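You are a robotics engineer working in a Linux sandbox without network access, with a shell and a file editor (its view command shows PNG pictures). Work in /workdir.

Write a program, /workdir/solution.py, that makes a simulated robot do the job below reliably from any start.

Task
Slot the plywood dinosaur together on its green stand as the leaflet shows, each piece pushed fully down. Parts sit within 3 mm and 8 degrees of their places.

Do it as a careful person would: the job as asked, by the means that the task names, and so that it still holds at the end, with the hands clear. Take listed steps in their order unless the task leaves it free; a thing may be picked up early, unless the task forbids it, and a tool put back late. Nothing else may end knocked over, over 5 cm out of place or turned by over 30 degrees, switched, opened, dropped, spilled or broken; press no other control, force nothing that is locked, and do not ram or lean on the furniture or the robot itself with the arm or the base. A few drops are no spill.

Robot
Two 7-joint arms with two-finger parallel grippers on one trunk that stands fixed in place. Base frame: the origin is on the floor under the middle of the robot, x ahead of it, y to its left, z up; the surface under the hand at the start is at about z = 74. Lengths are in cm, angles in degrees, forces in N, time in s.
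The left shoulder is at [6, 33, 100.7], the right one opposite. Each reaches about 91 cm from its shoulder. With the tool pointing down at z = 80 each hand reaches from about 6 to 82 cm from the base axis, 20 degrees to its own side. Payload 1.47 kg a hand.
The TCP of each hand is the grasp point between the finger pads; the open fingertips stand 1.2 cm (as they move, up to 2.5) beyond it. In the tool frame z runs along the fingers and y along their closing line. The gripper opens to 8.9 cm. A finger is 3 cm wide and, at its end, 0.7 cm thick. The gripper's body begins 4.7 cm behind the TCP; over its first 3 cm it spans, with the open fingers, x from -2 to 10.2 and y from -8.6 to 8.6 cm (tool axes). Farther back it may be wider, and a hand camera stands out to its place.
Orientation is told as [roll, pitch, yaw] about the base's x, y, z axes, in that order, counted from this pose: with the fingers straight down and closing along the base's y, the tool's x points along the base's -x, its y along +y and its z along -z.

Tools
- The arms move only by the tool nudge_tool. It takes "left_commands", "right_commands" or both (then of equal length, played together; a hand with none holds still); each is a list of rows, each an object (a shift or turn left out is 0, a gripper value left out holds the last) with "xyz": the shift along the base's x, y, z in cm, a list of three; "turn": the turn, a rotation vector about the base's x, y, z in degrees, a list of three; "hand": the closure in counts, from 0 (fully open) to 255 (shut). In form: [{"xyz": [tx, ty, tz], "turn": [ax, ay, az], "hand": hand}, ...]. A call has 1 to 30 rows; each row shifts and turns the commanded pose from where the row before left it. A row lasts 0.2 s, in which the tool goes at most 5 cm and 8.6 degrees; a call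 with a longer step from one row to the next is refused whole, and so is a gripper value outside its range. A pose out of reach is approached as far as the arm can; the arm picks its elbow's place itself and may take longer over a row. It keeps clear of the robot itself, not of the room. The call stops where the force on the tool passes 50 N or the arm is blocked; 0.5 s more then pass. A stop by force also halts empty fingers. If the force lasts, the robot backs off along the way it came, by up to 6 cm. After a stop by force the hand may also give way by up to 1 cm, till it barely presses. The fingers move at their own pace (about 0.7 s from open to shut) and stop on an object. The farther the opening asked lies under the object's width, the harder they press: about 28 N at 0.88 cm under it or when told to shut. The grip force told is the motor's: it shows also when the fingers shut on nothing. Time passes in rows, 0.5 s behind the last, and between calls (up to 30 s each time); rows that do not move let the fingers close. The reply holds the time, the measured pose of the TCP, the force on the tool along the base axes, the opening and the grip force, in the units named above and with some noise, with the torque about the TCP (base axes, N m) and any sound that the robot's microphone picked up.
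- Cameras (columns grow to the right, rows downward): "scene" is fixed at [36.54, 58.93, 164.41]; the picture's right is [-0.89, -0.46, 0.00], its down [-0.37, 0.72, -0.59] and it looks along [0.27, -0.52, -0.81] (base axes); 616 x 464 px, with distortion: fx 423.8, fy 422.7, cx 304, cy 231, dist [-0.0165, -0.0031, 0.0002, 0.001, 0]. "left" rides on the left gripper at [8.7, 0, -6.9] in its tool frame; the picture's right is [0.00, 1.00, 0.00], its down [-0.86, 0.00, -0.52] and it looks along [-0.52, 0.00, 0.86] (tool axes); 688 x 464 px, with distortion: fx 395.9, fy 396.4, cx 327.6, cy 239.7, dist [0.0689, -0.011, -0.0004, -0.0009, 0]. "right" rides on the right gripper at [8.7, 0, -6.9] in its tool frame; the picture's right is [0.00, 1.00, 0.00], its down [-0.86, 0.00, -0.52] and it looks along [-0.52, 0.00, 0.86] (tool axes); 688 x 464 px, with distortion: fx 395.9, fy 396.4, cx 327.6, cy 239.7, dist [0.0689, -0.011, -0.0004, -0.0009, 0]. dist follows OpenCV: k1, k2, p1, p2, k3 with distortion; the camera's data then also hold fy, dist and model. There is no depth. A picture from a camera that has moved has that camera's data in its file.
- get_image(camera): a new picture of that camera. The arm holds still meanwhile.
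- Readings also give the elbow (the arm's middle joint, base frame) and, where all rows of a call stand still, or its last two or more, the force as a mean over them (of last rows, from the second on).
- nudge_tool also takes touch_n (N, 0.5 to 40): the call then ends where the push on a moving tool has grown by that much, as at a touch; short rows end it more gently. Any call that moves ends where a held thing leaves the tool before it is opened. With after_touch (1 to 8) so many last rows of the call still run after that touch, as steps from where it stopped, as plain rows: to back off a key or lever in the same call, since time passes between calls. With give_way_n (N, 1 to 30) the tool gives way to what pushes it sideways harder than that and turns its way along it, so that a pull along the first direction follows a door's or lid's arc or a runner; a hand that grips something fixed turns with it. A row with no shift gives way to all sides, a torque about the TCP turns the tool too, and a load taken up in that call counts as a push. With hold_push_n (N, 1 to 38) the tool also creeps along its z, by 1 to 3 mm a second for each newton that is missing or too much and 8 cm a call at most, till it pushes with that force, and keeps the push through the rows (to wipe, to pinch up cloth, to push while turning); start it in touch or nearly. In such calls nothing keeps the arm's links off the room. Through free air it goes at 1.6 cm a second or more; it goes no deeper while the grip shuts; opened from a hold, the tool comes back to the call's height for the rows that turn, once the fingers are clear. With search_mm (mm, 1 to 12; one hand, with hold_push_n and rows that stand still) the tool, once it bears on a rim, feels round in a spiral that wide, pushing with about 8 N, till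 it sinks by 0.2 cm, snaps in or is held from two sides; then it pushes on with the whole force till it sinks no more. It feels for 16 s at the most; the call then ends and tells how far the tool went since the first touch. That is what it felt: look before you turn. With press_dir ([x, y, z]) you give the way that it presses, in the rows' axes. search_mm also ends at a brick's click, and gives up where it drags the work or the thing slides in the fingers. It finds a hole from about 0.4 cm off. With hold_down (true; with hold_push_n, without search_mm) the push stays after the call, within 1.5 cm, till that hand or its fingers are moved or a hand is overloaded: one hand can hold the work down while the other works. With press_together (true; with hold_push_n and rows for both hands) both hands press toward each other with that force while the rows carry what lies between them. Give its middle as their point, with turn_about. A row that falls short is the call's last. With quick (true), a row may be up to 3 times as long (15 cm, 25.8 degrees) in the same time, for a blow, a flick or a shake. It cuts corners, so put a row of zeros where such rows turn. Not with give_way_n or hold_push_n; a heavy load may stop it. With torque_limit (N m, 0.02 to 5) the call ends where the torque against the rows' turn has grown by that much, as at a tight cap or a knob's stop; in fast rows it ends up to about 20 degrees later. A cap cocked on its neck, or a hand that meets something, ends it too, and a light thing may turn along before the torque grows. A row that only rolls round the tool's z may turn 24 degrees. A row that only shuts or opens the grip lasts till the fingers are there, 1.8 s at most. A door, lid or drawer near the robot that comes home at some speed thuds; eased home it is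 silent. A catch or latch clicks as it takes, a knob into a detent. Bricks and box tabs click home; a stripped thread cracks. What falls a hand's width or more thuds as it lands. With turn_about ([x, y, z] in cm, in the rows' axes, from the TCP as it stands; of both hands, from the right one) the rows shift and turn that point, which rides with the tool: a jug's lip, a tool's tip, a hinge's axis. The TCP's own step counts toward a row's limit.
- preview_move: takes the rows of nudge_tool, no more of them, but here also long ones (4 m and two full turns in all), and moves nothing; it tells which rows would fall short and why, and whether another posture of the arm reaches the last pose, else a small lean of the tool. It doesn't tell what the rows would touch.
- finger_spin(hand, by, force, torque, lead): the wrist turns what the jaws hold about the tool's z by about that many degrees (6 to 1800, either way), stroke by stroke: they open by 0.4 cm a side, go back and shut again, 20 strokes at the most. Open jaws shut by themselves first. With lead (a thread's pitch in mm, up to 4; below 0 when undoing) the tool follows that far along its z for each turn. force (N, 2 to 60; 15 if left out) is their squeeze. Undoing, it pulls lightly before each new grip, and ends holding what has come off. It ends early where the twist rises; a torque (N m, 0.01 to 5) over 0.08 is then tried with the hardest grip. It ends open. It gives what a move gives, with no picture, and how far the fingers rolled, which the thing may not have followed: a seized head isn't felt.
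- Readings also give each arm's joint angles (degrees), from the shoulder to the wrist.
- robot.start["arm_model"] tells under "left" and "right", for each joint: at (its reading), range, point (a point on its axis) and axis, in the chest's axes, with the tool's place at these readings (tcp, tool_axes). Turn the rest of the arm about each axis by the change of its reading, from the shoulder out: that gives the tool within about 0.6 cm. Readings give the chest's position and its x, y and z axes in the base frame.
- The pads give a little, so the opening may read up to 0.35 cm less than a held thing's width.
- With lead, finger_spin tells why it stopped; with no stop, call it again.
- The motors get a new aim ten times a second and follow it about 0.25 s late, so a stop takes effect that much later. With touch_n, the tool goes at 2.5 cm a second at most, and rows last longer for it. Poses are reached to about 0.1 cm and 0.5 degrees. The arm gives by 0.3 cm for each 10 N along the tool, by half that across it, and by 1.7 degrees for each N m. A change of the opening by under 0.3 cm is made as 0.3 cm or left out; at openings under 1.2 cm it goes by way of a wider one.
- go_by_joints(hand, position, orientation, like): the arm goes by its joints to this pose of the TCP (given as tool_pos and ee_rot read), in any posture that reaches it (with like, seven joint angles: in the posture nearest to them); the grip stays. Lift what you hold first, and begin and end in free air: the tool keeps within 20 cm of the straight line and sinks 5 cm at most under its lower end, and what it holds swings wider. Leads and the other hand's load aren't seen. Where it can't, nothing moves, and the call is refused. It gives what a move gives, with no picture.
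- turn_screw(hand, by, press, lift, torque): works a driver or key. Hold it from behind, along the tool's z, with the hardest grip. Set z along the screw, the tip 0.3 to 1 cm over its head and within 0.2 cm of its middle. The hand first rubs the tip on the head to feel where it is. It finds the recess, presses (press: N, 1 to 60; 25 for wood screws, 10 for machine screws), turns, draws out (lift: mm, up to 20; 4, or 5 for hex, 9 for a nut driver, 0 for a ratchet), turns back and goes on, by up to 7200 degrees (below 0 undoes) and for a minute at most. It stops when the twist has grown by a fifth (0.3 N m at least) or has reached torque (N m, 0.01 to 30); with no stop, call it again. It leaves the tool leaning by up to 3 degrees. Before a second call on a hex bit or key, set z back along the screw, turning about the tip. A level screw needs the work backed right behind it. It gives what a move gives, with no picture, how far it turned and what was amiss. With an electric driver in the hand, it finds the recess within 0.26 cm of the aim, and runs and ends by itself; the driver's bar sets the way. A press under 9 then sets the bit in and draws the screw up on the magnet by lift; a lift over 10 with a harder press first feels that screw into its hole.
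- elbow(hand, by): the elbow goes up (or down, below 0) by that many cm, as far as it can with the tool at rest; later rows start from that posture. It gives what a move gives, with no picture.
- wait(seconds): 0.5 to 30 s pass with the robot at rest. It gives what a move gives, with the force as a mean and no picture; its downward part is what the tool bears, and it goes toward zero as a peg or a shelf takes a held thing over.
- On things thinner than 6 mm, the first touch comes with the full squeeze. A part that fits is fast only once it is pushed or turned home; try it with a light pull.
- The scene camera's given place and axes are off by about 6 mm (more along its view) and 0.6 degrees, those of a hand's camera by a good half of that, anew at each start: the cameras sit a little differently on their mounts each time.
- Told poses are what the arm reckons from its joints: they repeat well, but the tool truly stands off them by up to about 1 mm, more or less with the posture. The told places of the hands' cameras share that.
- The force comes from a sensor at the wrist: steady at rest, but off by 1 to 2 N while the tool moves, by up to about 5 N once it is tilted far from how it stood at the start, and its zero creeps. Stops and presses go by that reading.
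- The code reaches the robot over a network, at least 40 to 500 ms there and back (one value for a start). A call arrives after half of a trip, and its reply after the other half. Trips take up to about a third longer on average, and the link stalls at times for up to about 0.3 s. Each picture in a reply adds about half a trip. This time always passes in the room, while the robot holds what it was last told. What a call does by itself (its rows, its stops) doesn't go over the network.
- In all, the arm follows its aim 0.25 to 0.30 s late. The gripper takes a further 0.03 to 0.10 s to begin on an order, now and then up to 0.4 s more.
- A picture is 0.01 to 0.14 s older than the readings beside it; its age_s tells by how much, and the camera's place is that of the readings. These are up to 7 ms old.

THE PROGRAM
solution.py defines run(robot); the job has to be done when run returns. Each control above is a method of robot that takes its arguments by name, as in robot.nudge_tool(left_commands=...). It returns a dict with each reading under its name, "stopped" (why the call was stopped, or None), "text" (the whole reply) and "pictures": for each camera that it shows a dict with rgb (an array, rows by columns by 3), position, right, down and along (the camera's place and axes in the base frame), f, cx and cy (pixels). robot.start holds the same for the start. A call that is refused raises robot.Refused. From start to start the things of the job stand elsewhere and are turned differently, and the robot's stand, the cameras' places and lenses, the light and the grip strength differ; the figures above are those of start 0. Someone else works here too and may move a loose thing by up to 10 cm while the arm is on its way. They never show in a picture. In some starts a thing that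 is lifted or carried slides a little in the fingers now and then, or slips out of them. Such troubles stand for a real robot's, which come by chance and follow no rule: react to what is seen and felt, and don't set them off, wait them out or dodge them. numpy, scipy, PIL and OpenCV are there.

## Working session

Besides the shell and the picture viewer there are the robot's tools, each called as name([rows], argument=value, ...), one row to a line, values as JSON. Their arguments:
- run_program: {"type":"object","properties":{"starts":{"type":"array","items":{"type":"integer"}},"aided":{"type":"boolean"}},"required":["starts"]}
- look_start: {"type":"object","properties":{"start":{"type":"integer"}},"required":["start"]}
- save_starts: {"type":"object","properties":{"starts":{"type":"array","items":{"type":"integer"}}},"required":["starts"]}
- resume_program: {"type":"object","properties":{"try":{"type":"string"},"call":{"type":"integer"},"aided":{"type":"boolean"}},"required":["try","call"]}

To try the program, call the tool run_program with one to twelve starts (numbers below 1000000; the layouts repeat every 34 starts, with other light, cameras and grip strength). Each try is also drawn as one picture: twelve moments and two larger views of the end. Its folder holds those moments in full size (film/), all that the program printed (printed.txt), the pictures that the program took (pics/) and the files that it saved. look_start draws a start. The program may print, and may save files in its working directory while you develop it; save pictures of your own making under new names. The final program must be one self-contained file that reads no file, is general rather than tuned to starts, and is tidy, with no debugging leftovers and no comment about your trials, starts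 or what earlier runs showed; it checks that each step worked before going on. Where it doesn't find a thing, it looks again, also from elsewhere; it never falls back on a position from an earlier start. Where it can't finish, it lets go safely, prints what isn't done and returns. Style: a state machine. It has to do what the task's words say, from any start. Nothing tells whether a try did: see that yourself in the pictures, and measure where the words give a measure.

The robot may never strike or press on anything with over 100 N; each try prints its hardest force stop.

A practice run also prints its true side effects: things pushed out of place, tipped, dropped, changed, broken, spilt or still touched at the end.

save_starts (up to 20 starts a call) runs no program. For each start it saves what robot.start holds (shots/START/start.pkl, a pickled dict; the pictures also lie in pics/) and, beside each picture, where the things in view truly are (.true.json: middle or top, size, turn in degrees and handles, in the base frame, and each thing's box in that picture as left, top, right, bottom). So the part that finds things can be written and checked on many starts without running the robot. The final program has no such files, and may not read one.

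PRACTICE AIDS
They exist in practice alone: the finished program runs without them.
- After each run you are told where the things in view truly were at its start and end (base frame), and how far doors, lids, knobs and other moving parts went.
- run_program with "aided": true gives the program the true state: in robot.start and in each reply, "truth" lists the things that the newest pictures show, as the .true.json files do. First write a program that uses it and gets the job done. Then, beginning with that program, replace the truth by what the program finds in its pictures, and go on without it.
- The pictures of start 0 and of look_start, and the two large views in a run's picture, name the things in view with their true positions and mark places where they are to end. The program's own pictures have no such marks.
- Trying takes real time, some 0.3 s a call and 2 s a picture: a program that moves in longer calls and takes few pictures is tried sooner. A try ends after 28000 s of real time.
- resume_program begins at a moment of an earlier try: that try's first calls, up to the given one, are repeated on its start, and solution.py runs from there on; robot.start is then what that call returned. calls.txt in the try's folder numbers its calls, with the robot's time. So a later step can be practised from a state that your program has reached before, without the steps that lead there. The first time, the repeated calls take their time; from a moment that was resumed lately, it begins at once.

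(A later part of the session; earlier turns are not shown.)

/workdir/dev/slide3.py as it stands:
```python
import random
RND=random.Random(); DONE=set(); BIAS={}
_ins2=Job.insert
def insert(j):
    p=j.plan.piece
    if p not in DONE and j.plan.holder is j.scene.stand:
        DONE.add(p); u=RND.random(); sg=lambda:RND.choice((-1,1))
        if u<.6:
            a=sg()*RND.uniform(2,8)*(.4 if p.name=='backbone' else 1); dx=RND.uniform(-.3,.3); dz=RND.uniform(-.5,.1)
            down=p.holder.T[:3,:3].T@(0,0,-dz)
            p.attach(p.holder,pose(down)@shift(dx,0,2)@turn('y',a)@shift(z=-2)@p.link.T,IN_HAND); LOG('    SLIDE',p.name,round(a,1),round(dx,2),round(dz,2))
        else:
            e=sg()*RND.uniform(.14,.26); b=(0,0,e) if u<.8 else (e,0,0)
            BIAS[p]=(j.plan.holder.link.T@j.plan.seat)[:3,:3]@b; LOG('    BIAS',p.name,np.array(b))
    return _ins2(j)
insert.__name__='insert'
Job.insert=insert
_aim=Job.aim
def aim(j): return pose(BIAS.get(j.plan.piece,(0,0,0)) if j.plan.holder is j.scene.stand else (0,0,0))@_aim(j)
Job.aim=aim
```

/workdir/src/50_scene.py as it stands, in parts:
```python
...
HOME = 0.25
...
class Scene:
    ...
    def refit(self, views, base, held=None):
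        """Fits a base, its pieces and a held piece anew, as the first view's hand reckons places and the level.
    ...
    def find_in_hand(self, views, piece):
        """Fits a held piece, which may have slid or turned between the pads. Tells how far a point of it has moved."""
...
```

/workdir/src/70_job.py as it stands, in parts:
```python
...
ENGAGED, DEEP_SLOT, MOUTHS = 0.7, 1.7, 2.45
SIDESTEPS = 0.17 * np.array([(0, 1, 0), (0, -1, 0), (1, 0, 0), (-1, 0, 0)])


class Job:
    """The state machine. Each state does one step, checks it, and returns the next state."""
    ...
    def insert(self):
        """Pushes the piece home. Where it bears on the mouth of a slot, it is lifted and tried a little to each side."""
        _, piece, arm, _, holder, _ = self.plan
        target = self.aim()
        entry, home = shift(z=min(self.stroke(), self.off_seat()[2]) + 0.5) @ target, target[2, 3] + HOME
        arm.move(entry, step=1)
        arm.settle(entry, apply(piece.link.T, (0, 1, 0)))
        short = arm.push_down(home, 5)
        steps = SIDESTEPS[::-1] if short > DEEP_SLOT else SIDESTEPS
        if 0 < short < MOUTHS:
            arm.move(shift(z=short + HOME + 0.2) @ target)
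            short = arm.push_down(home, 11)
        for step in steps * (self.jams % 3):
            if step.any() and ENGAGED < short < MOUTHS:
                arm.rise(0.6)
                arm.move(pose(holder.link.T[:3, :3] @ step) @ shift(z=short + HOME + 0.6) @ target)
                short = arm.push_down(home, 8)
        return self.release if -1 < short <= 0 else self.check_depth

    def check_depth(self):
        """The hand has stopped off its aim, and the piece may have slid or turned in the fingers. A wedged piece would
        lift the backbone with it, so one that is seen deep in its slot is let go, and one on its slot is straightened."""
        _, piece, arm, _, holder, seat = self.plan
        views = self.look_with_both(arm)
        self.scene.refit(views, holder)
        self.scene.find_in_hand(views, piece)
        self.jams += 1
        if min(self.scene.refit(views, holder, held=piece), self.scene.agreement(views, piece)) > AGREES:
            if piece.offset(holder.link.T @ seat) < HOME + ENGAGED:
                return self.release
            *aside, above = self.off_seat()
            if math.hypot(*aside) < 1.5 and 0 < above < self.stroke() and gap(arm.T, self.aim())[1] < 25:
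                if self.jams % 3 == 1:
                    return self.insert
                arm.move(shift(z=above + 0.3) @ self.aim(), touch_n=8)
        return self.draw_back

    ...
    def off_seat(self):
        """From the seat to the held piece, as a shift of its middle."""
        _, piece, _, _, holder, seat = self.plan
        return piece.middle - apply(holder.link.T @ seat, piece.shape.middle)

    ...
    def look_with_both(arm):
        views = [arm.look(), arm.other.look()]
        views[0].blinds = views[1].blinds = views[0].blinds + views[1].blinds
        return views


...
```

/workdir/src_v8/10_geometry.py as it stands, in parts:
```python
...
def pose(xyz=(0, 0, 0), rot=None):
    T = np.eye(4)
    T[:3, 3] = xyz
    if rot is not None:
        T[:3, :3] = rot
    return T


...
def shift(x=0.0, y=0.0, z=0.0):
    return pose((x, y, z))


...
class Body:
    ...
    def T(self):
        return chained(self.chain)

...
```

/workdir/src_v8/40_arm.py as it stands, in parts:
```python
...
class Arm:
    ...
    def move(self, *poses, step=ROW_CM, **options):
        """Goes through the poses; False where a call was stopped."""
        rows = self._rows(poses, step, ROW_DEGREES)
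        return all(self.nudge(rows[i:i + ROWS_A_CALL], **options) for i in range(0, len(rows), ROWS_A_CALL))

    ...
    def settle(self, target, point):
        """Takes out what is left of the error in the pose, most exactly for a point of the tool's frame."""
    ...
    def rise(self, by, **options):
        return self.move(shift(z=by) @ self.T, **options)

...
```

```bash
cd /workdir; sed -n 400,510p src/70_job.py; cat src/50_scene.py
```

```text
                self.travel(arm, piece.T @ grip.T @ shift(z=-STANDOFF))
                arm.set_opening(grip.opening)
                self.come_down(arm, piece.T @ grip.T @ shift(z=-STANDOFF))
                self.scene.refit_piece([arm.look()], piece)
                return arm, grip, way
        return None

    def take(self, arm, piece, T, grip):
        """Shuts the fingers on the piece, which is at the pose T."""
        self.grips += 1
        held = inverse(arm.T) @ T
        if not arm.grasp(grip.width):
            arm.set_opening(grip.opening)
            raise Trouble(f"the fingers missed the {piece.name}")
        piece.attach(arm, clamped(held) if grip.width == PLY else held, IN_HAND)
        self.jams = 0

    # Moving about

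    @staticmethod
    def resting(arm):
        return shift(arm.shoulder[0] + 48, arm.shoulder[1] + 22 * arm.sign, TABLE_Z + 36) @ turn("z", 180) @ DOWN

    @staticmethod
    def follow(arm, poses, **options):
        if max(gap(arm.T, poses[-1])) > 0.6 and not arm.move(*poses, **options):
            raise Trouble(f"the {arm.side} hand was stopped on its way")

    @staticmethod
    def come_down(arm, target):
        arm.move(shift(z=arm.T[2, 3] - target[2, 3]) @ target)
        if not arm.move(target, touch_n=6):
            raise Trouble(f"the {arm.side} hand met something on its way down")

    def travel(self, arm, target):
        """Goes over everything to a pose straight above the target: by a straight way where the joints allow it."""
        planner, grip = self.planner_for(arm)
        route = planner.route(arm, arm.T, target, grip)
        above = route or planner.route(arm, target, target, grip)
        if not above:
            raise Trouble(f"the {arm.side} hand does not reach its aim")
        if route and arm.joints[5] > 25:
            self.follow(arm, route[:1], step=2)
            if arm.can_follow(route):
                self.follow(arm, route)
        if (max(gap(arm.T, above[-1])) > 1.5 or arm.is_wound_up()) and not self.swing(arm, above[-1]):
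            self.follow(arm, planner.route(arm, arm.T, target, grip) or [arm.T])
            if math.dist(arm.T[:2, 3], target[:2, 3]) > 1.5 or gap(arm.T, target)[1] > 3:
                raise Trouble(f"the {arm.side} hand did not get to its aim")

    def swing(self, arm, target):
        """Goes to a target in free air by the joints, high over everything; False where it can't."""
        planner, grip = self.planner_for(arm)
        start, end = planner.aloft(arm, arm.T, grip), planner.aloft(arm, target, grip)
        self.follow(arm, planner.route(arm, arm.T, start, grip) or [start])
        straight = planner.aloft(arm, pointing_down(start), grip)
        if not (arm.move_by_joints(end) or gap(start, straight)[1] > 30 and arm.move_by_joints(straight)
                and arm.move_by_joints(end)):
            return False
        self.follow(arm, planner.route(arm, end, target, grip) or [target])
        return True

    def rest(self, arm):
        if math.dist(arm.T[:2, 3], self.resting(arm)[:2, 3]) > 2 and not self.swing(arm, self.resting(arm)):
            self.travel(arm, self.resting(arm))

    # Looking

    def look_at(self, point, distance, sights):
        """A free hand's view of the point from the first sight that it reaches, in a list that is else empty.
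        A sight is a heading (None: from the shoulder) and a tilt; each setback brings other headings."""
        arm = min(self.arms, key=lambda arm: (arm.holding, math.dist(arm.shoulder, point)))
        self.rest(arm.other)
        for heading, tilt in sights:
            heading = bearing(point - arm.shoulder) + 180 if heading is None else heading
            target = arm.sighting(point, distance, heading + (0, 15, -15)[self.setbacks % 3], tilt)
            if arm.reaches(target, spare=1) and self.swing(arm, target):
                arm.set_opening(FULL_OPENING)
                return [arm.look()]
        return []

    def look_around(self, point):
        arm = min(self.arms, key=lambda arm: (arm.holding, math.dist(arm.shoulder, point)))
        ahead = bearing(point - arm.shoulder) + 180
        sides = ([(90, 0), (ahead + 45, 60)], [(ahead, 30)], [(ahead, 0), (ahead, 60)], [(270, 0), (ahead - 45, 60)])
        return [view for sights in sides for view in self.look_at(point, 36, sights)]

    def post_watcher(self, watcher, point, normal):
        """Brings the free hand's camera to where it sees the face of the held piece."""
        ahead = bearing(point - watcher.shoulder)
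        options = []
        for swing, tilt, distance in itertools.product(range(-40, 41, 10), (65, 75), (30, 36, 42, 50, 60)):
            target = watcher.sighting(point, distance, ahead + swing + 180, tilt)
            askew = abs(wrap(2 * (ahead + swing - bearing(normal)))) / 2
            if watcher.reaches(target, spare=5) and watcher.room(target) > 18:
                options.append(((askew / 30) ** 2 + (swing / 40) ** 2 + distance / 10 - tilt / 20, target))
        watcher.set_opening(FULL_OPENING)
        for _, target in by_cost(options)[self.setbacks % 3 + self.jams % 3:16:2]:
            if gap(watcher.T, target)[0] < 3 or self.swing(watcher, target):
                break

    @staticmethod
    def look_with_both(arm):
        views = [arm.look(), arm.other.look()]
        views[0].blinds = views[1].blinds = views[0].blinds + views[1].blinds
        return views


def run(robot):
    Job(robot).run()


# ---------------------------------------------------------------- what is where

MAP_CELL = 0.5
MAP_X, MAP_Y, MAP_YAWS = np.arange(15, 120, MAP_CELL), np.arange(-70, 105, MAP_CELL), np.arange(0, 180, 3)

# How far a piece may be off its nominal pose: along and about its own x, y and z.
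IN_GROOVE = (0.4, 0.02, 0.05, 1.0, 0.3, 0.05)
LEANING = (0.2, 0.02, 0.05, 3.0, 0.3, 0.05)
IN_HAND = (0.3, 0.3, 0.03, 0.3, 0.3, 3.0)
IN_PLACE = (0.03, 0.05, 0.03, 0.3, 0.2, 0.2)
IN_SLOT = (0.03, 0.5, 0.03, 0.3, 0.2, 0.2)
AT_REST = (0.15, 0.15, 0.15, 0.7, 0.7, 0.7)
LOOSE = (0.5, 0.5, 0.5, 8, 8, 8)
# How far a piece may be from its seat and still count as in it.
HOME = 0.25
# Bounds on the share of a thing's outline that the pictures bear out.
FOUND, AGREES, MISSING = 0.55, 0.45, 0.3
# Half way between what plain paint and the stand's lettering measure.
FAINT_PRINT = 0.045


def map_cells(points):
    return tuple(np.clip(np.rint((points[..., axis] - marks[0]) / MAP_CELL), 0, len(marks) - 1).astype(int)
                 for axis, marks in ((1, MAP_Y), (0, MAP_X)))


class TableMap:
    """The views' colours, laid onto a level plane."""

    def __init__(self, views, z, bodies=()):
        points = grid(MAP_X, MAP_Y, z)
        self.views = [(view, view.project(points)) for view in views]
        self.seen = []
        for view, pixels in self.views:
            seen = view.shows(pixels)
            seen[seen] = view.unhidden(points[seen], bodies, 0.3)
            steepness = (view.T[2, 3] - z) / np.linalg.norm(view.T[:3, 3] - points, axis=-1)
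            self.seen.append(seen * steepness ** 6)

    def mean(self, measure):
        """For each cell, the mean over the views of measure(view, pixels); zero where no view shows it."""
        total = sum(seen * measure(view, pixels) for (view, pixels), seen in zip(self.views, self.seen))
        return np.float32(total / (sum(self.seen) + 0.01))


class Footprints:
    """For each place on the table, how well a base that stood there would be filled by its colours and not overrun."""

    def __init__(self, views, base):
        length, width, height = base.size
        self.colours = ["stand"] if base.name == "stand" else set(COLOURS) - {"white", "stand", "green"}
        table = TableMap(views, TABLE_Z + height)
        has, lacks = table.mean(self._strength), table.mean(lambda *where: 1 - self._strength(*where))
        cells = round((math.hypot(length, width) / 2 + 3) / MAP_CELL)
        steps = np.arange(-cells, cells + 1) * MAP_CELL
        self.scores = np.full((len(MAP_YAWS), *has.shape), -1, np.float32)
        for scores, yaw in zip(self.scores, MAP_YAWS):
            outside = (np.abs(apply(turn("z", -yaw), grid(steps, steps, 0))[..., :2]) - (length / 2, width / 2)).max(-1)
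            for image, area in ((has, outside < -0.1), (lacks, (outside > 0.4) & (outside < 2.5))):
                scores += cv2.filter2D(image, -1, np.float32(area / area.sum()), borderType=cv2.BORDER_CONSTANT)

    def _strength(self, view, pixels):
        """Pale colours count less, as shadows take on the tint of the room."""
        rgb = view.sample(view.rgb, pixels) + 1
        saturation = 1 - rgb.min(-1) / rgb.max(-1)
        return np.max([view.match(colour, pixels) for colour in self.colours], 0) * np.clip((saturation - 0.28) / 0.27, 0, 1)

    def at(self, place):
        return self.scores[np.abs(wrap(2 * (MAP_YAWS - place[2]))).argmin()][map_cells(np.array(place))]

    def best(self, count):
        """Places that score well, spread over the table."""
        best = self.scores.max(0)
        for _ in range(count):
            row, column = np.unravel_index(best.argmax(), best.shape)
            yield MAP_X[column], MAP_Y[row], MAP_YAWS[self.scores[:, row, column].argmax()]
            cv2.circle(best, (int(column), int(row)), round(2.5 / MAP_CELL), -1, -1)
            best -= 0.1 * (np.hypot(MAP_X - MAP_X[column], (MAP_Y - MAP_Y[row])[:, None]) < 10)


class Scene:
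    """The bases and the pieces, kept up to date from pictures."""

    def __init__(self):
        self.bases, self.pieces = make_bases(), make_pieces()
        self.stand = self.bases[0]
        self.table, self.leaflet = Base("table", None, np.eye(4)), make_leaflet()
        self.backdrop = {}
        self.backbone = next(piece for piece in self.pieces if piece.name == "backbone")

    def bodies(self, without=()):
        known = [base for base in (*self.bases, self.leaflet) if base.found]
        known += [piece for piece in self.pieces if piece.holder]
        return [body for body in known if body not in without]

    def group(self, base):
        return [base] + [piece for piece in self.pieces if piece.holder is base]

    def loose(self):
        return self.group(self.table)[1:]

    def unmounted(self):
        return [piece for piece in self.pieces if piece.holder is not self.stand]

    def note_found(self, piece, T):
        """Books a piece that was found at T as mounted, as standing in a groove or as lying loose."""
        for way in piece.turns:
            off, askew = gap(T @ way, self.as_mounted(piece).T)
            if off < HOME and askew < 4:
                return piece.attach(self.stand, piece.goal, IN_PLACE)
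        for base, seat in self.parking_places(piece):
            aside = apply(inverse(base.link.T @ seat), T[:3, 3])[0]
            for way in piece.turns:
                off, askew = gap(T @ way, base.link.T @ seat @ shift(aside))
                if off < HOME and askew < 4 and abs(aside) < 3.5:
                    return piece.attach(base, seat @ shift(aside), IN_GROOVE)
        return piece.attach(self.table, T, AT_REST)

    def stroke(self, piece, holder):
        """How far the piece goes down from the mouth of its slot or groove."""
        return piece.stroke if holder is self.stand else holder.size[2] - GROOVE_FLOOR

    def as_mounted(self, piece):
        return Body(piece.shape, self.stand.link, Link(piece.goal))

    def note_backdrop(self, views):
        """Notes where on the table's plane the room has a piece's colour: floor, wall, leaflet, the table itself."""
        table = TableMap(views, TABLE_Z, self.bodies())
        for colour in {piece.shape.colour for piece in self.pieces}:
            lacks = table.mean(lambda view, pixels: 1 - view.match(colour, pixels))
            self.backdrop[colour] = cv2.erode(lacks, np.ones((3, 3))) < 0.5

    def shots(self, views, bodies):
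        return [(view, bodies, self.bodies(without=bodies)) for view in views]

    def agreement(self, views, *bodies):
        return agreement(self.shots(views, bodies))

    def refit(self, views, base, held=None):
        """Fits a base, its pieces and a held piece anew, as the first view's hand reckons places and the level.
        Tells how well the base and its pieces agree with the views."""
        base.put(*base.place, doubt=0.5, tilt=0.3 if held else 0.05)
        bodies = self.group(base) + [held] * bool(held)
        cameras = [view.chain[0] for view in views[1:]]
        fit(self.shots(views, bodies), cameras + [body.link for body in (base, held) if body], (10, 6, 3))
        fit(self.shots(views, bodies), cameras + [body.link for body in bodies], (3, 2))
        shots = self.shots(views, self.group(base))
        return min(agreement(shots), *(agreement_along(shots, base.link.T[:3, axis]) for axis in (0, 1)))

    def refit_piece(self, views, piece):
        """Fits one piece anew, as the first view's hand reckons places. Tells how well it agrees with the views."""
        fit(self.shots(views, [piece]), [piece.link, *(view.chain[0] for view in views[1:])], (10, 6, 3, 2))
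        return self.agreement(views, piece)

    def measure(self, views, piece, T, sigma):
        """The pose near T at which the views show the piece. Nothing is booked."""
        body = Body(piece.shape, Link(T, sigma))
        fit([(view, [body], self.bodies(without=[piece])) for view in views], list(body.chain), (8, 5, 3, 2))
        return body.T

    def stands_proud(self, views, piece):
        """Whether a mounted piece is not fully down."""
        home = self.as_mounted(piece).T
        return self.measure(views, piece, home, IN_SLOT)[2, 3] - home[2, 3] > HOME

    def lean(self, views, piece):
        """The shift from where the top of a piece would be, if it stood upright in its groove, to where it is."""
        T, top = upright(piece.T), (0, piece.shape.high[1] - 1, 0)
        aside = apply(inverse(T) @ self.measure(views, piece, piece.T, LEANING), top)[2]
        return T[:3, 2] * aside * (abs(aside) > PLY / 2)

    def forget_missing(self, views, pieces):
        """Books the pieces that the views don't show in their places as lost, and returns them."""
        missing = [piece for piece in pieces if piece.holder and self.agreement(views, piece) < MISSING
                   or piece.holder is self.stand and self.stands_proud(views, piece)]
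        for piece in missing:
            piece.lose()
        return missing

    def find_in_hand(self, views, piece):
        """Fits a held piece, which may have slid or turned between the pads. Tells how far a point of it has moved."""
        arm, before = piece.holder, piece.T
        sigma = IN_HAND if arm.holds_faces() else LOOSE
        for _ in range(3):
            piece.attach(arm, piece.link.T, sigma)
            score = self.refit_piece(views, piece)
        if min(self.agreement([view], piece) for view in views) < 0.7:
            other_score, T = Search(self, views, piece).in_hand(sigma)
            if other_score > max(score, AGREES) + 0.1:
                piece.attach(arm, inverse(arm.T) @ T, sigma)
        piece.attach(arm, clamped(piece.link.T) if arm.holds_faces() else piece.link.T, sigma)
        return piece.offset(before)

    def try_place(self, views, base, place, reaches):
        """Fits a base, beginning at that place. Tells how well it and its pieces agree with the views, and where."""
        base.put(*place, doubt=1)
        fit(self.shots(views, self.group(base)), [base.link], reaches)
        return self.agreement(views, *self.group(base)), base.place

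    def try_around(self, views, base, place):
        """The best fit from several places around that one, as a shadow or a groove can pass for the base's edge."""
        options = []
        for offset in ((0, 0, 0), (0, 1.3, 0), (1.3, 0, 0), (3.5, 0, 0), (0, 0, 5)):
            step = apply(turn("z", place[2]), offset)
            for start in {tuple(place + step), tuple(place - step)}:
                score, fitted = self.try_place(views, base, start, (8, 4, 2))
                options.append((score - 0.02 * any(offset), fitted))
        return best_of(options)

    def find_base(self, views, base):
        """Searches the whole table for a base, with the pieces that it is known to hold."""
        def nearest(x, y):
            return [min(views, key=lambda view: np.abs(view.project((x, y, TABLE_Z)) / view.size - 0.5).max())]

        def merit(option):
            return option[0] + footprints.at(option[1])

        footprints = Footprints(views, base)
        twins = [other for other in self.bases if other is not base and other.found and other.name == base.name]
        before, tried = base.place, []
        for x, y, yaw in footprints.best(16):
            if all(math.dist((x, y), twin.place[:2]) > twin.size[1] - 2 for twin in twins):
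                tried.append(max(self.try_place(nearest(x, y), base, (x, y, yaw + end), (10, 6, 3, 2)) for end in (0, 180)))
        tried += [self.try_around(nearest(*place[:2]), base, place) for _, place in sorted(tried, key=merit)[-4:]]
        place = max((option for option in tried if option[0] > AGREES), key=merit, default=(0, None))[1]
        base.put(*place or before, doubt=0.5)
        base.found = base.found or bool(place)

    def find_leaflet(self, views):
        """Finds the leaflet by the step from bright to dark all round its front, in the view that looks farthest ahead."""
        leaflet = self.leaflet
        if leaflet.found and self.agreement(views, leaflet) > MISSING:
            return
        view = max(views, key=lambda view: apply(view.T, (0, 0, 50))[0])
        corners = apply(CROSSWISE, [(*leaflet.shape.loops[0][i], z * leaflet.shape.high[2])
                                    for i, z in ((1, -1), (0, -1), (0, 1), (1, 1))])
        rim = np.vstack([np.linspace(a, b, 12) for a, b in zip(corners, corners[1:])])
        inward = 0.04 * (corners.mean(0) - rim)
        everywhere = grid(MAP_X[::2], MAP_Y[::2], TABLE_Z).reshape(-1, 1, 3)
        paleness = np.log(view.rgb.min(2) + 5)
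        options = []
        for yaw, places in itertools.product(range(40, 141, 2), np.array_split(everywhere, 12)):
            inner, outer = (view.project(places + apply(turn("z", yaw), rim + side * inward)) for side in (1, -1))
            steps = np.clip(view.sample(paleness, inner) - view.sample(paleness, outer), -0.25, 0.25)
            scores = (steps * view.shows(outer)).sum(1)
            options.append((scores.max(), (*places[scores.argmax(), 0, :2], yaw)))
        score, place = max(self.try_place([view], leaflet, place, (4, 2)) for _, place in sorted(options)[-12:])
        leaflet.put(*place, doubt=0.5)
        leaflet.found = score > AGREES

    def print_at(self, views, end):
        """How much white print the stand shows at its head (-1) or tail (1) end: fine strokes count, a sheen doesn't."""
        points = apply(self.stand.T, grid(end * np.arange(8.5, 15, 0.1), np.arange(-1.5, 1.5, 0.1), self.stand.size[2]))
        amounts = [FAINT_PRINT]
        for view in views:
            pixels = view.project(points)
            if view.shows(pixels).all() and view.unhidden(points.reshape(-1, 3), self.bodies([self.stand]), 0.3).all():
                rgb = view.sample(view.rgb, pixels) + 1
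                amounts.append(cv2.morphologyEx(rgb.min(-1) / rgb.max(-1), cv2.MORPH_TOPHAT, np.ones((13, 13))).mean())
        return np.median(amounts)

    def orient_stand(self, views):
        """Tells the ends of the bare stand apart by the word HEAD; later on, its pieces do that."""
        if self.group(self.stand) == [self.stand] and self.print_at(views, 1) > self.print_at(views, -1):
            x, y, yaw = self.stand.place
            self.stand.put(x, y, yaw + 180, doubt=0.5)

    def find_stored(self, views, piece):
        """Finds in which groove the piece stands."""
        options = []
        for base, seat in self.parking_places(piece):
            piece.attach(base, seat, IN_GROOVE)
            fit(self.shots(views, [piece]), [piece.link], (5, 2))
            options.append((self.agreement(views, piece), base, piece.link.T))
        score, base, T = best_of(options)
        piece.attach(base, T, IN_GROOVE)
        if score < AGREES:
            piece.lose()

    def parking_places(self, piece):
        """The free seats that the grooves offer to the piece."""
        for base in self.bases:
            if base.name == "batten" or piece is not self.backbone:
                offsets = range(-14, 15, 7) if base.name == "batten" and piece is not self.backbone else [0]
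                for groove, offset, way in itertools.product(base.grooves, offsets, piece.faces):
                    if all(abs((inverse(groove) @ other.link.T)[2, 3]) > 1
                           for other in self.group(base)[1:] if other is not piece):
                        yield base, groove @ way @ shift(offset - piece.shape.middle[0])
```

```bash
cd /workdir; cat dev/resume_lean.py; cat dev/hook.py; cat build.sh; sed -n 628,672p runs/050_start517/calls.txt | cut -c1-200
```

```text
class _R:
    def __init__(s,r):
        s.r=r; s.start=dict(r.start); s.start['pictures']={c:r.get_image(camera=c)['pictures'][c] for c in('left','right')}
    def __getattr__(s,n): return getattr(s.r,n)
_lean=Scene.lean
def lean(s,v,p):
    r=_lean(s,v,p); print('lean',p.name,r.round(2)); return r
Scene.lean=lean
_fs=Scene.find_stored
def fs(s,v,p):
    if LEAFLET.index(p.name)<7: return p.attach(s.stand,p.goal,IN_PLACE)
    _fs(s,v,p)
Scene.find_stored=fs
def run(robot):
    j=Job(_R(robot)); S=j.scene
    for p in S.pieces[:7]: p.attach(S.stand,p.goal,IN_PLACE)
    j.run()

# ======== dev hook
import pickle, time, traceback
np.set_printoptions(precision=2,suppress=True,linewidth=200)
_log=open('log.txt','w')
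import re
def LOG(*a): _log.write(re.sub(r'np.float64|array','',' '.join(map(str,a)))+chr(10)); _log.flush()
def chg(l):
    c=l.change*l.sigma; return np.r_[c[:3],np.degrees(c[3:])]
def six(T): return np.r_[T[:3,3],np.degrees(rot_vector(T[:3,:3]))]
class Spy:
    def __init__(s,r): s.r=r; s.start=r.start; s.Refused=r.Refused; s.n=0; s.t=0; s.truth={}; s.last=None
    def __getattr__(s,name):
        def f(**k):
            try: rep=getattr(s.r,name)(**k)
            except s.Refused as e: LOG('      # refused',name,str(e)[:200],np.round(k.get('position',0))); raise
            s.n+=1; s.t=rep.get('time_s',s.t); s.last=rep
            extra=[l for l in rep['text'].split('\n') if l and not l.startswith(('left_','right_','time_s','chest','every row','hardest press')) and 'joints allow' not in l and 'changed by as much' not in l]
            if extra and name!='get_image': LOG('      #',s.n,name,' | '.join(extra)[:400])
            for t in rep.get('truth') or []:
                key=(t['name'],tuple(t['size']),t['centre'][1]>20 if 'block' in t['name'] else 0); o=s.truth.get(key)
                if o and any(w in t['name'] for w in('stand','block','batten')) and (math.dist(o['centre'],t['centre'])>.25 or abs(o['yaw']-t['yaw'])>1.5): LOG('   !!! MOVED',s.n,t['name'],o['centre'],o['yaw'],'->',t['centre'],t['yaw'])
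                elif o and t.get('tilt',0)>8 and math.dist(o['centre'],t['centre'])>.25: LOG('   !!! TILTED',s.n,t)
                s.truth[key]=t
            return rep
        return f
def draw(shot,scale=1,gam=.7):
    v=shot[0]; im=np.clip(255*(v.rgb[:,:,::-1]/255)**gam,0,255).astype(np.uint8); im=cv2.resize(im,None,fx=scale,fy=scale,interpolation=cv2.INTER_CUBIC)
    for e in edges_in([shot],2):
        er,w=e.errors(1.)
        for q,k,o in zip(e.pixels,w,e.outline):
            cv2.circle(im,tuple(np.round(((q+.5)*scale-.5)*16).astype(int).tolist()),12,((0,255,0) if o else (255,255,0)) if k>.4 else ((0,0,255) if o else (255,0,255)),-1,cv2.LINE_AA,4)
    return im
def after(cls,name):
    def deco(g):
        old=getattr(cls,name)
        def new(*a,**k):
            r=old(*a,**k); g(r,*a,**k); return r
        new.__name__=name; setattr(cls,name,new)
    return deco
@after(Arm,'look')
def _(v,arm): v.name=f'{SPY.n:03d}_{arm.side}'
@after(Scene,'refit')
def _(r,sc,views,base,held=None,**k):
    LOG('    refit',[v.name for v in views],base.name,round(r,2),chg(base.link),*[('cam',chg(v.chain[0])) for v in views[1:]])
    if held: LOG('      held',[round(sc.agreement([v],held),2) for v in views],chg(held.link))
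    for v in views: cv2.imwrite(f'ov_{v.name}.jpg',draw(sc.shots([v],sc.group(base)+[held]*bool(held))[0],1.25),[cv2.IMWRITE_JPEG_QUALITY,80])
@after(Scene,'refit_piece')
def _(r,sc,views,p):
    LOG('    refit_piece',[v.name for v in views],[round(sc.agreement([v],p),2) for v in views],chg(p.link))
    for v in views: cv2.imwrite(f'ov_{v.name}.jpg',draw(sc.shots([v],[p])[0],1.25),[cv2.IMWRITE_JPEG_QUALITY,80])
@after(Scene,'find_base')
def _(r,sc,views,base): LOG('    find_base',base.name,r,np.array(base.place))
@after(Scene,'find_leaflet')
def _(r,sc,views):
    LOG('    find_leaflet',sc.leaflet.found or 'NOTE no leaflet',np.array(sc.leaflet.place),round(sc.agreement(views,sc.leaflet),2))
    cv2.imwrite(f'ov_leaflet.jpg',draw(sc.shots([views[4]],[sc.leaflet])[0],1.25))
@after(Scene,'find_stored')
def _(r,sc,views,p): LOG('    find_stored',p.name,p.holder and (p.holder.name,p.T[:3,3],round(sc.agreement(views,p),2)))
@after(Scene,'forget_missing')
def _(r,sc,views,ps): LOG('    seen',np.array([sc.agreement(views,p) for p in ps if p.holder or p in r]),*(['NOTE missing']+[p.name for p in r] if r else []))
def truth_of(p):
    w,h=(p.shape.high-p.shape.low)[:2]
    return min((t for t in SPY.truth.values() if min(t['size'])<1),key=lambda t:abs(max(t['size'][:2])-w)+abs(t['size'][2]-h),default=dict(centre=[0,0,0],tilt=0))
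@after(Scene,'note_found')
def _(r,sc,p,T): t=truth_of(p); LOG('    NOTE found',p.name,p.holder.name,p.middle.round(0),'tilt',t['tilt'],'err',round(math.dist(p.middle,t['centre']),1))
@after(Search,'on_table')
def _(r,se,near): LOG('    search',round(r[0],2),apply(r[1],se.piece.shape.middle),truth_of(se.piece)['centre'])
@after(Search,'in_hand')
def _(r,se,sg): LOG('    NOTE in_hand search',round(r[0],2),'vs',[round(se.scene.agreement([t.view],se.piece),2) for t in se.traces]); save(JOB,f'{SPY.n:04d}_inhand',[t.view.raw for t in se.traces])
@after(Scene,'find_in_hand')
def _(r,sc,views,p):
    e=math.dist(p.middle,truth_of(p)['centre']) if SPY.truth else 0
    if r>.6 or e>.4: LOG('    NOTE slid',p.name,round(r,1),'err',round(e,1))
@after(Job,'take_stock')
def _(r,j): LOG('    mounts',[six(a.mount_error.T) for a in j.arms],[np.array(b.place) for b in j.scene.bases])
def gtxt(g): return f'w{g.width:.1f} at {apply(g.T,(0,0,2))[:2].round(1)} dir {g.T[:3,2].round(1)}'
def showplan(r,j):
    p=j.plan
    if r in(j.pick,j.carry): LOG('  PLAN',p.piece.name,p.arm.side,p.holder.name,'cost',round(p.cost,1),gtxt(p.grip))
after(Job,'choose')(showplan); after(Job,'choose_seat')(showplan)
@after(Arm,'grasp')
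def _(r,a,w): LOG('    grasp',a.side,round(w,2),a.opening,SPY.last[a.side+'_wrist_force'],'lean',round(math.degrees(math.acos(min(1,-a.T[2,2])))))
@after(Job,'take')
def _(r,j,a,p,T,g):
    if STATE!='pick': LOG('    NOTE took',a.side[0],gtxt(g),'lean',round(math.degrees(math.acos(min(1,-a.T[2,2])))))
PICS=[]
@after(Arm,'look')
def _(v,a): v.raw=(a.side,SPY.last['pictures'][a.side],a.T,a.opening); PICS.append(v.raw); del PICS[:-4]
def save(j,tag,pics=()):
    S=j.scene; Hs=S.bases+[S.table,*j.arms]
    pics=[(s,dict(p,rgb=cv2.imencode('.png',np.asarray(p['rgb']))[1]),T,o) for s,p,T,o in pics]
    pickle.dump(dict(pics=pics,white={a.side:a.white for a in j.arms},me={a.side:a.mount_error.T for a in j.arms},bases=[b.place for b in S.bases],backdrop=S.backdrop if pics else {},
        leaflet=S.leaflet.found and S.leaflet.place,pieces={p.name:(Hs.index(p.holder),p.link.T) for p in S.pieces if p.holder},lost={p.name:p.last_seen for p in S.pieces if not p.holder},truth=list(SPY.truth.values()),piece=None,
        arms=[(a.T,a.opening,a.holding) for a in j.arms],tried=j.tried),open(f'state_{tag}.pkl','wb'))
STATE=''
def _run(self):
    global STATE
    state=self.get_ready
    while state:
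        t0=time.process_time(); STATE=state.__name__; LOG(f'[{SPY.n} {SPY.t:.0f}s]',STATE)
        if STATE=='drag': LOG('    NOTE drag')
        if STATE in('gather','hand_over'): save(self,f'{SPY.n:04d}_{STATE}')
        try: state=state()
        except (Trouble,SPY.Refused) as e:
            LOG('  TROUBLE',e); LOG('      arms',[(six(a.T),a.joints,a.opening) for a in self.arms])
            if STATE=='search': save(self,f'{SPY.n:04d}_lost',[v.raw for v in self.views]+PICS)
            state=self.recover(e)
        if time.process_time()-t0>15: LOG('    cpu',round(time.process_time()-t0,1))
Job.run=_run
def run(robot):
    global SPY,JOB
    SPY=Spy(robot); JOB=Job(SPY)
    try: JOB.run()
    except Exception: LOG(traceback.format_exc()[-1500:]); print('CRASH')
_ins=Job.insert
def insert(j):
    global SHORT
    SHORT=[]; p=j.plan
    try: return _ins(j)
    finally: LOG('    INSERT',p.piece.name,six(inverse(p.holder.link.T@p.seat)@p.piece.T),'shorts',np.array(SHORT),'NOTE'*bool(len(SHORT)>2 or SHORT and abs(SHORT[-1])>.25))
Job.insert=insert
def at_seat(a,tag):
    p=JOB.plan; Sx=p.holder.link.T@p.seat
    LOG('      push',tag,six(inverse(Sx)@p.piece.T),'F',Sx[:3,:3].T@SPY.last[a.side+'_wrist_force'],'M',Sx[:3,:3].T@SPY.last[a.side+'_wrist_torque'])
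@after(Arm,'rise')
def _(r,a,by,**k):
    if STATE=='insert' and by<0: SHORT.append(a.T[2,3]-JOB.aim()[2,3]); at_seat(a,k.get('touch_n'))
    elif STATE=='insert': at_seat(a,'back')
@after(Arm,'settle')
def _(r,a,*k):
    if STATE=='insert': at_seat(a,'entry')
@after(Scene,'find_in_hand')
def _(r,sc,views,p):
    if STATE=='check_depth': q=JOB.plan; LOG('    NOTE depth',p.name,np.array([p.offset(q.holder.link.T@q.seat),gap(p.T,q.holder.link.T@q.seat)[1]]),'agree',round(sc.agreement(views,p),2),'err',round(math.dist(p.middle,truth_of(p)['centre']),2))
#!/bin/bash
cd /workdir; cat src/*.py "$@" > solution.py
mkdir -p /tmp/smoke && cd /tmp/smoke && python3 - <<'P'
import runpy,pickle,ast,builtins,dis,types
g=runpy.run_path('/workdir/solution.py')
def walk(c):
    for i in dis.get_instructions(c):
        if i.opname in('LOAD_GLOBAL',) and i.argval not in g and not hasattr(builtins,i.argval) and i.argval not in('SPY','JOB','SHORT'): print('undefined',i.argval,c.co_name)
    for k in c.co_consts:
        if isinstance(k,types.CodeType): walk(k)
walk(compile(open('/workdir/solution.py').read(),'s','exec'))
class R:
    start=pickle.load(open('/workdir/shots/0/start.pkl','rb'))
    class Refused(Exception): pass
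    def nudge_tool(s,**k): raise SystemExit('smoke ok')
g['run'](R())
P
628 1047.0 s go_by_joints
629 1047.2 s get_image
630 1047.5 s get_image
631 1050.3 s nudge_tool
632 1051.2 s nudge_tool
633 1054.7 s nudge_tool
634 1056.2 s nudge_tool
635 1057.1 s nudge_tool
636 1059.1 s nudge_tool
637 1061.1 s nudge_tool
638 1061.3 s get_image
639 1061.6 s get_image
640 1065.7 s nudge_tool
641 1067.4 s nudge_tool
642 1068.3 s nudge_tool
643 1070.0 s nudge_tool
644 1071.8 s nudge_tool
645 1073.3 s nudge_tool
646 1074.3 s nudge_tool
647 1076.2 s nudge_tool
648 1077.9 s nudge_tool
649 1078.8 s nudge_tool
650 1080.8 s nudge_tool
651 1082.5 s nudge_tool
652 1083.4 s nudge_tool
653 1084.4 s nudge_tool
654 1086.5 s nudge_tool
655 1088.3 s nudge_tool
656 1090.0 s nudge_tool
657 1090.9 s nudge_tool
658 1093.0 s nudge_tool
659 1094.7 s nudge_tool
660 1095.6 s nudge_tool
661 1096.5 s nudge_tool
662 1098.6 s nudge_tool
663 1100.4 s nudge_tool
664 1100.6 s get_image
665 1100.9 s get_image
666 1104.3 s nudge_tool
667 1106.3 s nudge_tool
668 1107.2 s nudge_tool
669 1108.9 s nudge_tool
670 1111.4 s go_by_joints
671 1111.6 s get_image
672 1111.9 s get_image
```

```bash
cd /workdir; cat src/20_parts.py
```

```text
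def arc(centre, radii, start, end, count):
    angles = np.radians(np.linspace(start, end, count))
    return list(np.stack([np.cos(angles), np.sin(angles)], 1) * radii + centre)


def mirrored(half):
    return [(x, y) for x, y in half] + [(-x, y) for x, y in half[::-1] if x > 1e-6]


# ---------------------------------------------------------------- the kit
# A piece's own frame has x across it, y up from its lowest edge and z through the ply.
# The stand's frame has x toward the tail and z up from the table.

TABLE_Z = 74.0
PLY = 0.6
SLOT = 0.31
CHAMFER = 0.15
UPRIGHT = turn("x", 90)
CROSSWISE = turn("z", 90) @ UPRIGHT
FLIP = turn("y", 180)

# Hue (degrees), its tolerance, and the least and the most saturation.
COLOURS = {
    "wood": (33, 7, 0.36, 0.68), "stand": (105, 17, 0.42, 0.8),
    "red": (0, 7, 0.6, 1), "orange": (20, 6, 0.75, 1), "yellow": (44, 6, 0.7, 1),
    "green": (120, 16, 0.42, 1), "teal": (172, 18, 0.4, 1), "blue": (220, 14, 0.35, 1),
    "purple": (277, 22, 0.35, 1), "pink": (341, 10, 0.45, 0.85), "brown": (21, 6, 0.45, 0.84),
    "white": (0, 360, -1, 0.38),
}
# A face in the shade gets its light from the wood around it, and looks warmer.
IN_SHADE = {
    **COLOURS, "red": (8, 7, 0.55, 1), "green": (95, 18, 0.42, 1), "teal": (125, 40, 0.22, 1), "blue": (250, 35, 0.15, 1),
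    "purple": (315, 22, 0.35, 0.62), "pink": (358, 11, 0.45, 0.8), "white": COLOURS["wood"],
}

# The backbone's twelve slots from the head to the tail, and the height of each one's end.
STATIONS = ["horns", "frill", "red rib", "front legs", "orange rib", "yellow rib", "green rib", "teal rib",
            "hind legs", "blue rib", "purple rib", "pink rib"]
STATION_X = dict(zip(STATIONS, 2.8 * (np.arange(12) - 5.5)))
STATION_SEAT = dict(zip(STATIONS, (2.54, 3.16, 3.94, 4.46, 5.17, 5.69, 5.52, 5.36, 4.56, 3.76, 2.4, 1.3)))
BACKBONE_ON_STAND = shift(0.4, 0, 9.24)
GROOVES = 3.5 * (np.arange(6) - 2.5)
GROOVE_FLOOR = 0.8

LEAFLET = ["front legs", "hind legs", "backbone", "orange rib", "red rib", "teal rib", "green rib", "yellow rib",
           "pink rib", "purple rib", "blue rib", "horns", "frill"]

# Height, end of the slot, and the outer and inner ellipse (half width, half height, height of the middle).
RIBS = {
    "red": (9.6, 4.98, (4.0, 5.24, 2.75), (2.6, 2.77, 0.73)),
    "orange": (10.96, 6.19, (5.0, 5.95, 3.4), (3.62, 3.79, 0.88)),
    "yellow": (11.81, 6.96, (5.7, 6.35, 3.84), (4.3, 4.44, 1.03)),
    "green": (11.35, 6.58, (5.4, 6.12, 3.63), (4.0, 4.04, 1.02)),
    "teal": (10.42, 5.71, (4.7, 5.68, 3.13), (3.33, 3.39, 0.8)),
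    "blue": (8.71, 4.19, (3.5, 4.78, 2.31), (2.15, 2.23, 0.46)),
    "purple": (7.72, 3.4, (2.8, 4.25, 1.87), (1.43, 1.52, 0.39)),
    "pink": (6.64, 2.69, (2.2, 3.55, 1.48), (0.82, 1.08, 0.23)),
}


def upright(T):
    """The pose of a piece at T, without its lean."""
    return shift(*T[:3, 3]) @ turn("z", bearing(T[:, 0])) @ UPRIGHT


def slot_side(seat, mouth):
    """Half of a slot on a piece's middle line, from its end to its mouth."""
    return [(0, seat), (SLOT, seat), (SLOT, mouth + math.copysign(CHAMFER, seat - mouth)), (SLOT + CHAMFER, mouth)]


def rib_outline(height, seat, outer, inner):
    def flank(ellipse, top_x):
        a, b, middle = ellipse
        return arc((0, middle), (a, b), -math.degrees(math.asin(middle / b)),
                   math.degrees(math.acos(top_x / a)), int(3 + 2.5 * b))
    arch = flank(inner, SLOT + CHAMFER)
    knob = arc((0, height - 0.7), (0.7, 0.7), 17, 90, 4)
    return mirrored(slot_side(seat, arch[-1][1]) + arch[-2::-1] + flank(outer, 1.08) + knob)


def legs_outline(height, foot, shoulder):
    leg = [(-1.9, 9.4), (-1.2, 6.9), (-1, 3.2), (-1, CHAMFER), (CHAMFER - 1, 0), (1 - CHAMFER, 0), (1, CHAMFER),
           (1, 3.2), (1.4, 7.07)]
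    belly = [(0, 9.1), (foot / 2 - 0.95, 9.18)]
    return mirrored(belly + [(foot + x, y) for x, y in leg] + shoulder + slot_side(height - 1.8, height)[::-1])


def frill_outline():
    half = slot_side(2.0, 0) + arc((0, 3.43), (4.03, 4.25), -54, -22, 3)
    for angle, lobe in zip((0, 30, 60), arc((0, 3.43), (4.06, 4.25), 0, 60, 3)):
        half += arc(lobe, (0.83, 0.83), angle - 100, angle + 100, 8)
    return mirrored(half + arc((0, 7.68), (0.83, 0.83), -10, 90, 4))


def horns_outline():
    return mirrored(slot_side(1.8, 0) + [(1.7, 0), (2, 0.3), (2, 3.8), (2.3, 6), (1.92, 7.82), (1.7, 8.1), (1.46, 8.1),
                                         (1.31, 7.82), (1.13, 6.2), (0.55, 4.8), (0, 4.8)])


def backbone_outline():
    back = [(-21.47, 0.6), (-21.27, 1.3), (-20.1, 2.76), (-20.1, 4.57), (-18.74, 3.59), (-16.04, 4.66), (-12.72, 5.21),
            (-9.24, 6.37), (-4.24, 7.55), (-1.63, 8.06), (6.11, 7.53), (9.82, 5.88), (13.26, 3.89), (16.24, 2.43),
            (20.05, 0.56)]
    belly = [(-21.47, 0.4), (-21, 0), (-17.05, 0), (-14.54, 0.49), (-11.74, 1.34), (-7.04, 2.41), (-1.56, 3.26),
             (5.26, 3), (9.54, 1.86), (13.04, 0.5), (15.8, 0), (20.05, 0)]

    def slotted(line, names, inward):
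        points = [p for p in line if all(abs(p[0] - STATION_X[name]) > 0.55 for name in names)]
        for name in names:
            x, seat = STATION_X[name], STATION_SEAT[name]
            xs = x + np.array([-SLOT - CHAMFER, -SLOT, SLOT, SLOT + CHAMFER])
            mouth = list(zip(xs, np.interp(xs, *zip(*line)) + inward * CHAMFER * np.array([0, 1, 1, 0])))
            at = sum(p[0] < x for p in points)
            points[at:at] = mouth[:2] + [(x - SLOT, seat), (x + SLOT, seat)] + mouth[2:]
        return points

    legs = [name for name in STATIONS if name.endswith("legs")]
    return slotted(back, [name for name in STATIONS if name not in legs], -1) + slotted(belly, legs, 1)[::-1]


def stand_shape():
    corners = [(13.8, 5.3), (-13.8, 5.3), (-13.8, -5.3), (13.8, -5.3)]
    outline = [p for i, corner in enumerate(corners) for p in arc(corner, (2.2, 2.2), 90 * i, 90 * i + 90, 7)]
    return Shape([outline], 0, 2.6, "stand")


def grooved_shape(width, length, grooves):
    top = [(x + side * 0.375, z) for x in grooves
           for side, z in ((-1, 2.2), (-1, GROOVE_FLOOR), (1, GROOVE_FLOOR), (1, 2.2))]
    outline = [(-width / 2, 0), (-width / 2, 2.2)] + top + [(width / 2, 2.2), (width / 2, 0)]
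    return Shape([outline], -length / 2, length / 2, "wood", 0.5)


class Base(Body):
    """What stands flat on the table: the stand, a slotted block, the grooved batten or the leaflet."""

    def __init__(self, name, shape, attitude, size=None, grooves=()):
        self.name, self.size, self.grooves = name, size, grooves
        self.link = Link(np.eye(4))
        self.found = False
        super().__init__(shape, self.link, Link(attitude))

    def put(self, x, y, yaw, doubt, tilt=0.05):
        self.link.reset(shift(x, y, TABLE_Z) @ turn("z", yaw), (doubt, doubt, 0.05, tilt, tilt, 4 * doubt))

    @property
    def place(self):
        return self.link.T[0, 3], self.link.T[1, 3], bearing(self.link.T[:, 0])


class Piece(Body):
    """A plywood piece. Goal is its pose on the stand; it meets its slot `stroke` above that."""

    def __init__(self, name, outline, colour, goal, stroke, bite):
        super().__init__(Shape([outline], -PLY / 2, PLY / 2, colour))
        self.name, self.goal, self.stroke, self.bite = name, goal, stroke, bite
        self.turns, self.faces = [np.eye(4)], [np.eye(4)]
        (self.faces if name == "backbone" else self.turns).append(FLIP)
        self.holder = self.link = self.last_seen = None

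    def attach(self, holder, T, sigma):
        """From now on the piece goes with the holder, at about the pose T in the holder's frame."""
        self.holder, self.link = holder, Link(T, sigma)
        self.chain = (holder.link, self.link)

    def lose(self):
        self.holder, self.last_seen = None, self.middle


def make_bases():
    block = grooved_shape(21.5, 13, GROOVES)
    grooves = [shift(x, 0, GROOVE_FLOOR) @ CROSSWISE for x in GROOVES]
    return [Base("stand", stand_shape(), np.eye(4), (32, 15, 2.6)),
            Base("batten", grooved_shape(5, 42, [0]), CROSSWISE, (42, 5, 2.2), [shift(z=GROOVE_FLOOR) @ UPRIGHT]),
            Base("block", block, UPRIGHT, (21.5, 13, 2.2), grooves),
            Base("block", block, UPRIGHT, (21.5, 13, 2.2), grooves)]


def make_leaflet():
    return Base("leaflet", Shape([[(9.65, 0), (-3.9, 26.5), (-9.65, 0)]], -21, 21, "white", 0.6), CROSSWISE)


def make_pieces():
    def crossing(name, outline, colour, seat, stroke, bite):
        goal = BACKBONE_ON_STAND @ shift(STATION_X[name], 0, STATION_SEAT[name] - seat) @ CROSSWISE
        return Piece(name, outline, colour, goal, stroke, bite)

    front = legs_outline(14.7, 3.3, [(3.93, 12.1), (3.48, 13), (3.1, 13.7), (2.56, 14.2), (2.02, 14.55), (1.3, 14.7)])
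    hind = legs_outline(14.8, 4.4, [(5.03, 12.3), (4.56, 13.1), (4.08, 13.8), (3.42, 14.3), (2.78, 14.65), (2.2, 14.8)])
    pieces = [crossing("front legs", front, "wood", 12.9, 1.8, 3.5),
              crossing("hind legs", hind, "wood", 13.0, 1.8, 3.5),
              Piece("backbone", backbone_outline(), "wood", BACKBONE_ON_STAND @ UPRIGHT, 4.0, 3.5),
              crossing("horns", horns_outline(), "white", 1.8, 4.2, 3.3),
              crossing("frill", frill_outline(), "brown", 2.0, 4.3, 3.0)]
    pieces += [crossing(f"{colour} rib", rib_outline(*rib), colour, rib[1], 4.2, 2.2) for colour, rib in RIBS.items()]
    return sorted(pieces, key=lambda piece: LEAFLET.index(piece.name))
```

```bash
cd /workdir; python3 - <<'P'
p='src/70_job.py'; s=open(p).read()
s=s.replace("""                arm.rise(0.6)
                arm.move(pose(holder.link.T[:3, :3] @ step) @ shift(z=short + HOME + 0.6) @ target)
""","""                arm.rise(RELIEF)
                arm.move(pose(holder.link.T[:3, :3] @ step) @ shift(z=short + HOME + RELIEF) @ target)
""")
s=s.replace("""        _, piece, arm, _, holder, seat = self.plan
        views = self.look_with_both(arm)
        self.scene.refit(views, holder)
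        self.scene.find_in_hand(views, piece)
        self.jams += 1
""","""        _, piece, arm, _, holder, seat = self.plan
        if self.off_seat()[2] > HOME + ENGAGED:
            arm.rise(RELIEF)
        views = self.look_with_both(arm)
        self.scene.refit(views, holder)
        self.scene.find_in_hand(views, piece)
        self.jams += 1
""")
s=s.replace("""SIDESTEPS = 0.17 * np.array([(0, 1, 0), (0, -1, 0), (1, 0, 0), (-1, 0, 0)])
""","""SIDESTEPS = 0.17 * np.array([(0, 1, 0), (0, -1, 0), (1, 0, 0), (-1, 0, 0)])
# A push on its head or tail tips the backbone; a lift by this much lets it settle.
RELIEF = 0.7
""")
open(p,'w').write(s)
P
grep -n "def check_depth" -A24 src/70_job.py; cat dev/bsum.sh; cat dev/count_push.py
```

```text
297:    def check_depth(self):
298-        """The hand has stopped off its aim, and the piece may have slid or turned in the fingers. A wedged piece would
299-        lift the backbone with it, so one that is seen deep in its slot is let go, and one on its slot is straightened."""
300-        _, piece, arm, _, holder, seat = self.plan
301-        if self.off_seat()[2] > HOME + ENGAGED:
302-            arm.rise(RELIEF)
303-        views = self.look_with_both(arm)
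304-        self.scene.refit(views, holder)
305-        self.scene.find_in_hand(views, piece)
306-        self.jams += 1
307-        if min(self.scene.refit(views, holder, held=piece), self.scene.agreement(views, piece)) > AGREES:
308-            if piece.offset(holder.link.T @ seat) < HOME + ENGAGED:
309-                return self.release
310-            *aside, above = self.off_seat()
311-            if math.hypot(*aside) < 1.5 and 0 < above < self.stroke() and gap(arm.T, self.aim())[1] < 25:
312-                if self.jams % 3 == 1:
313-                    return self.insert
314-                arm.move(shift(z=above + 0.3) @ self.aim(), touch_n=8)
315-        return self.draw_back
316-
317-    def draw_back(self):
318-        """Lifts the piece for a new try. After three tries it is put aside, and both hands look everything over."""
319-        self.plan.arm.rise(max(0.5, self.stroke() + HOVER - self.off_seat()[2]), step=1)
320-        if self.jams % 3:
321-            return self.align
for d in runs/$1_start*; do echo == $d; grep -E "BIAS|INSERT|TROUBLE|MOVED|missing|SLIDE" $d/log.txt | sed -E 's/INSERT.*\] shorts//; s/ +/ /g; s/NOTE//; s/\[ /[/' | awk '/BIAS|SLIDE/{printf "\n"} {printf "%s",$0}' | sed 's/ BIAS //; s/ rib//' | cut -c1-260; echo; done
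import sys,glob,collections,re
tot=0;odd=0
for d in sorted(sum((glob.glob(f'runs/{r}_start*') for r in sys.argv[1:]),[])):
    C=[l.split() for l in open(d+'/calls.txt')]; C=[(int(c[0]),float(c[1]),c[3]) for c in C if c[0].isdigit()]
    s=''.join({'nudge_tool':'n','get_image':'i','go_by_joints':'j','preview_move':'p'}[c[2]] for c in C)
    for k,m in enumerate(re.finditer(r'(?<=ii)n+(?=ii)',s)):
        t=[round(C[i][1]-C[i-1][1],1) for i in range(*m.span())][1:-2]
        if not t: continue
        tot+=1
        first=next((i for i,x in enumerate(t) if x>2),None)
        if first is not None and len(t)-first>1: odd+=1; print(d[-3:],k,t[first:])
print(tot,odd)
```

```bash
cd /workdir; ./build.sh dev/hook.py dev/slide3.py; ls runs | tail -3
```

```text
050_start462
050_start474
050_start517smoke ok
```

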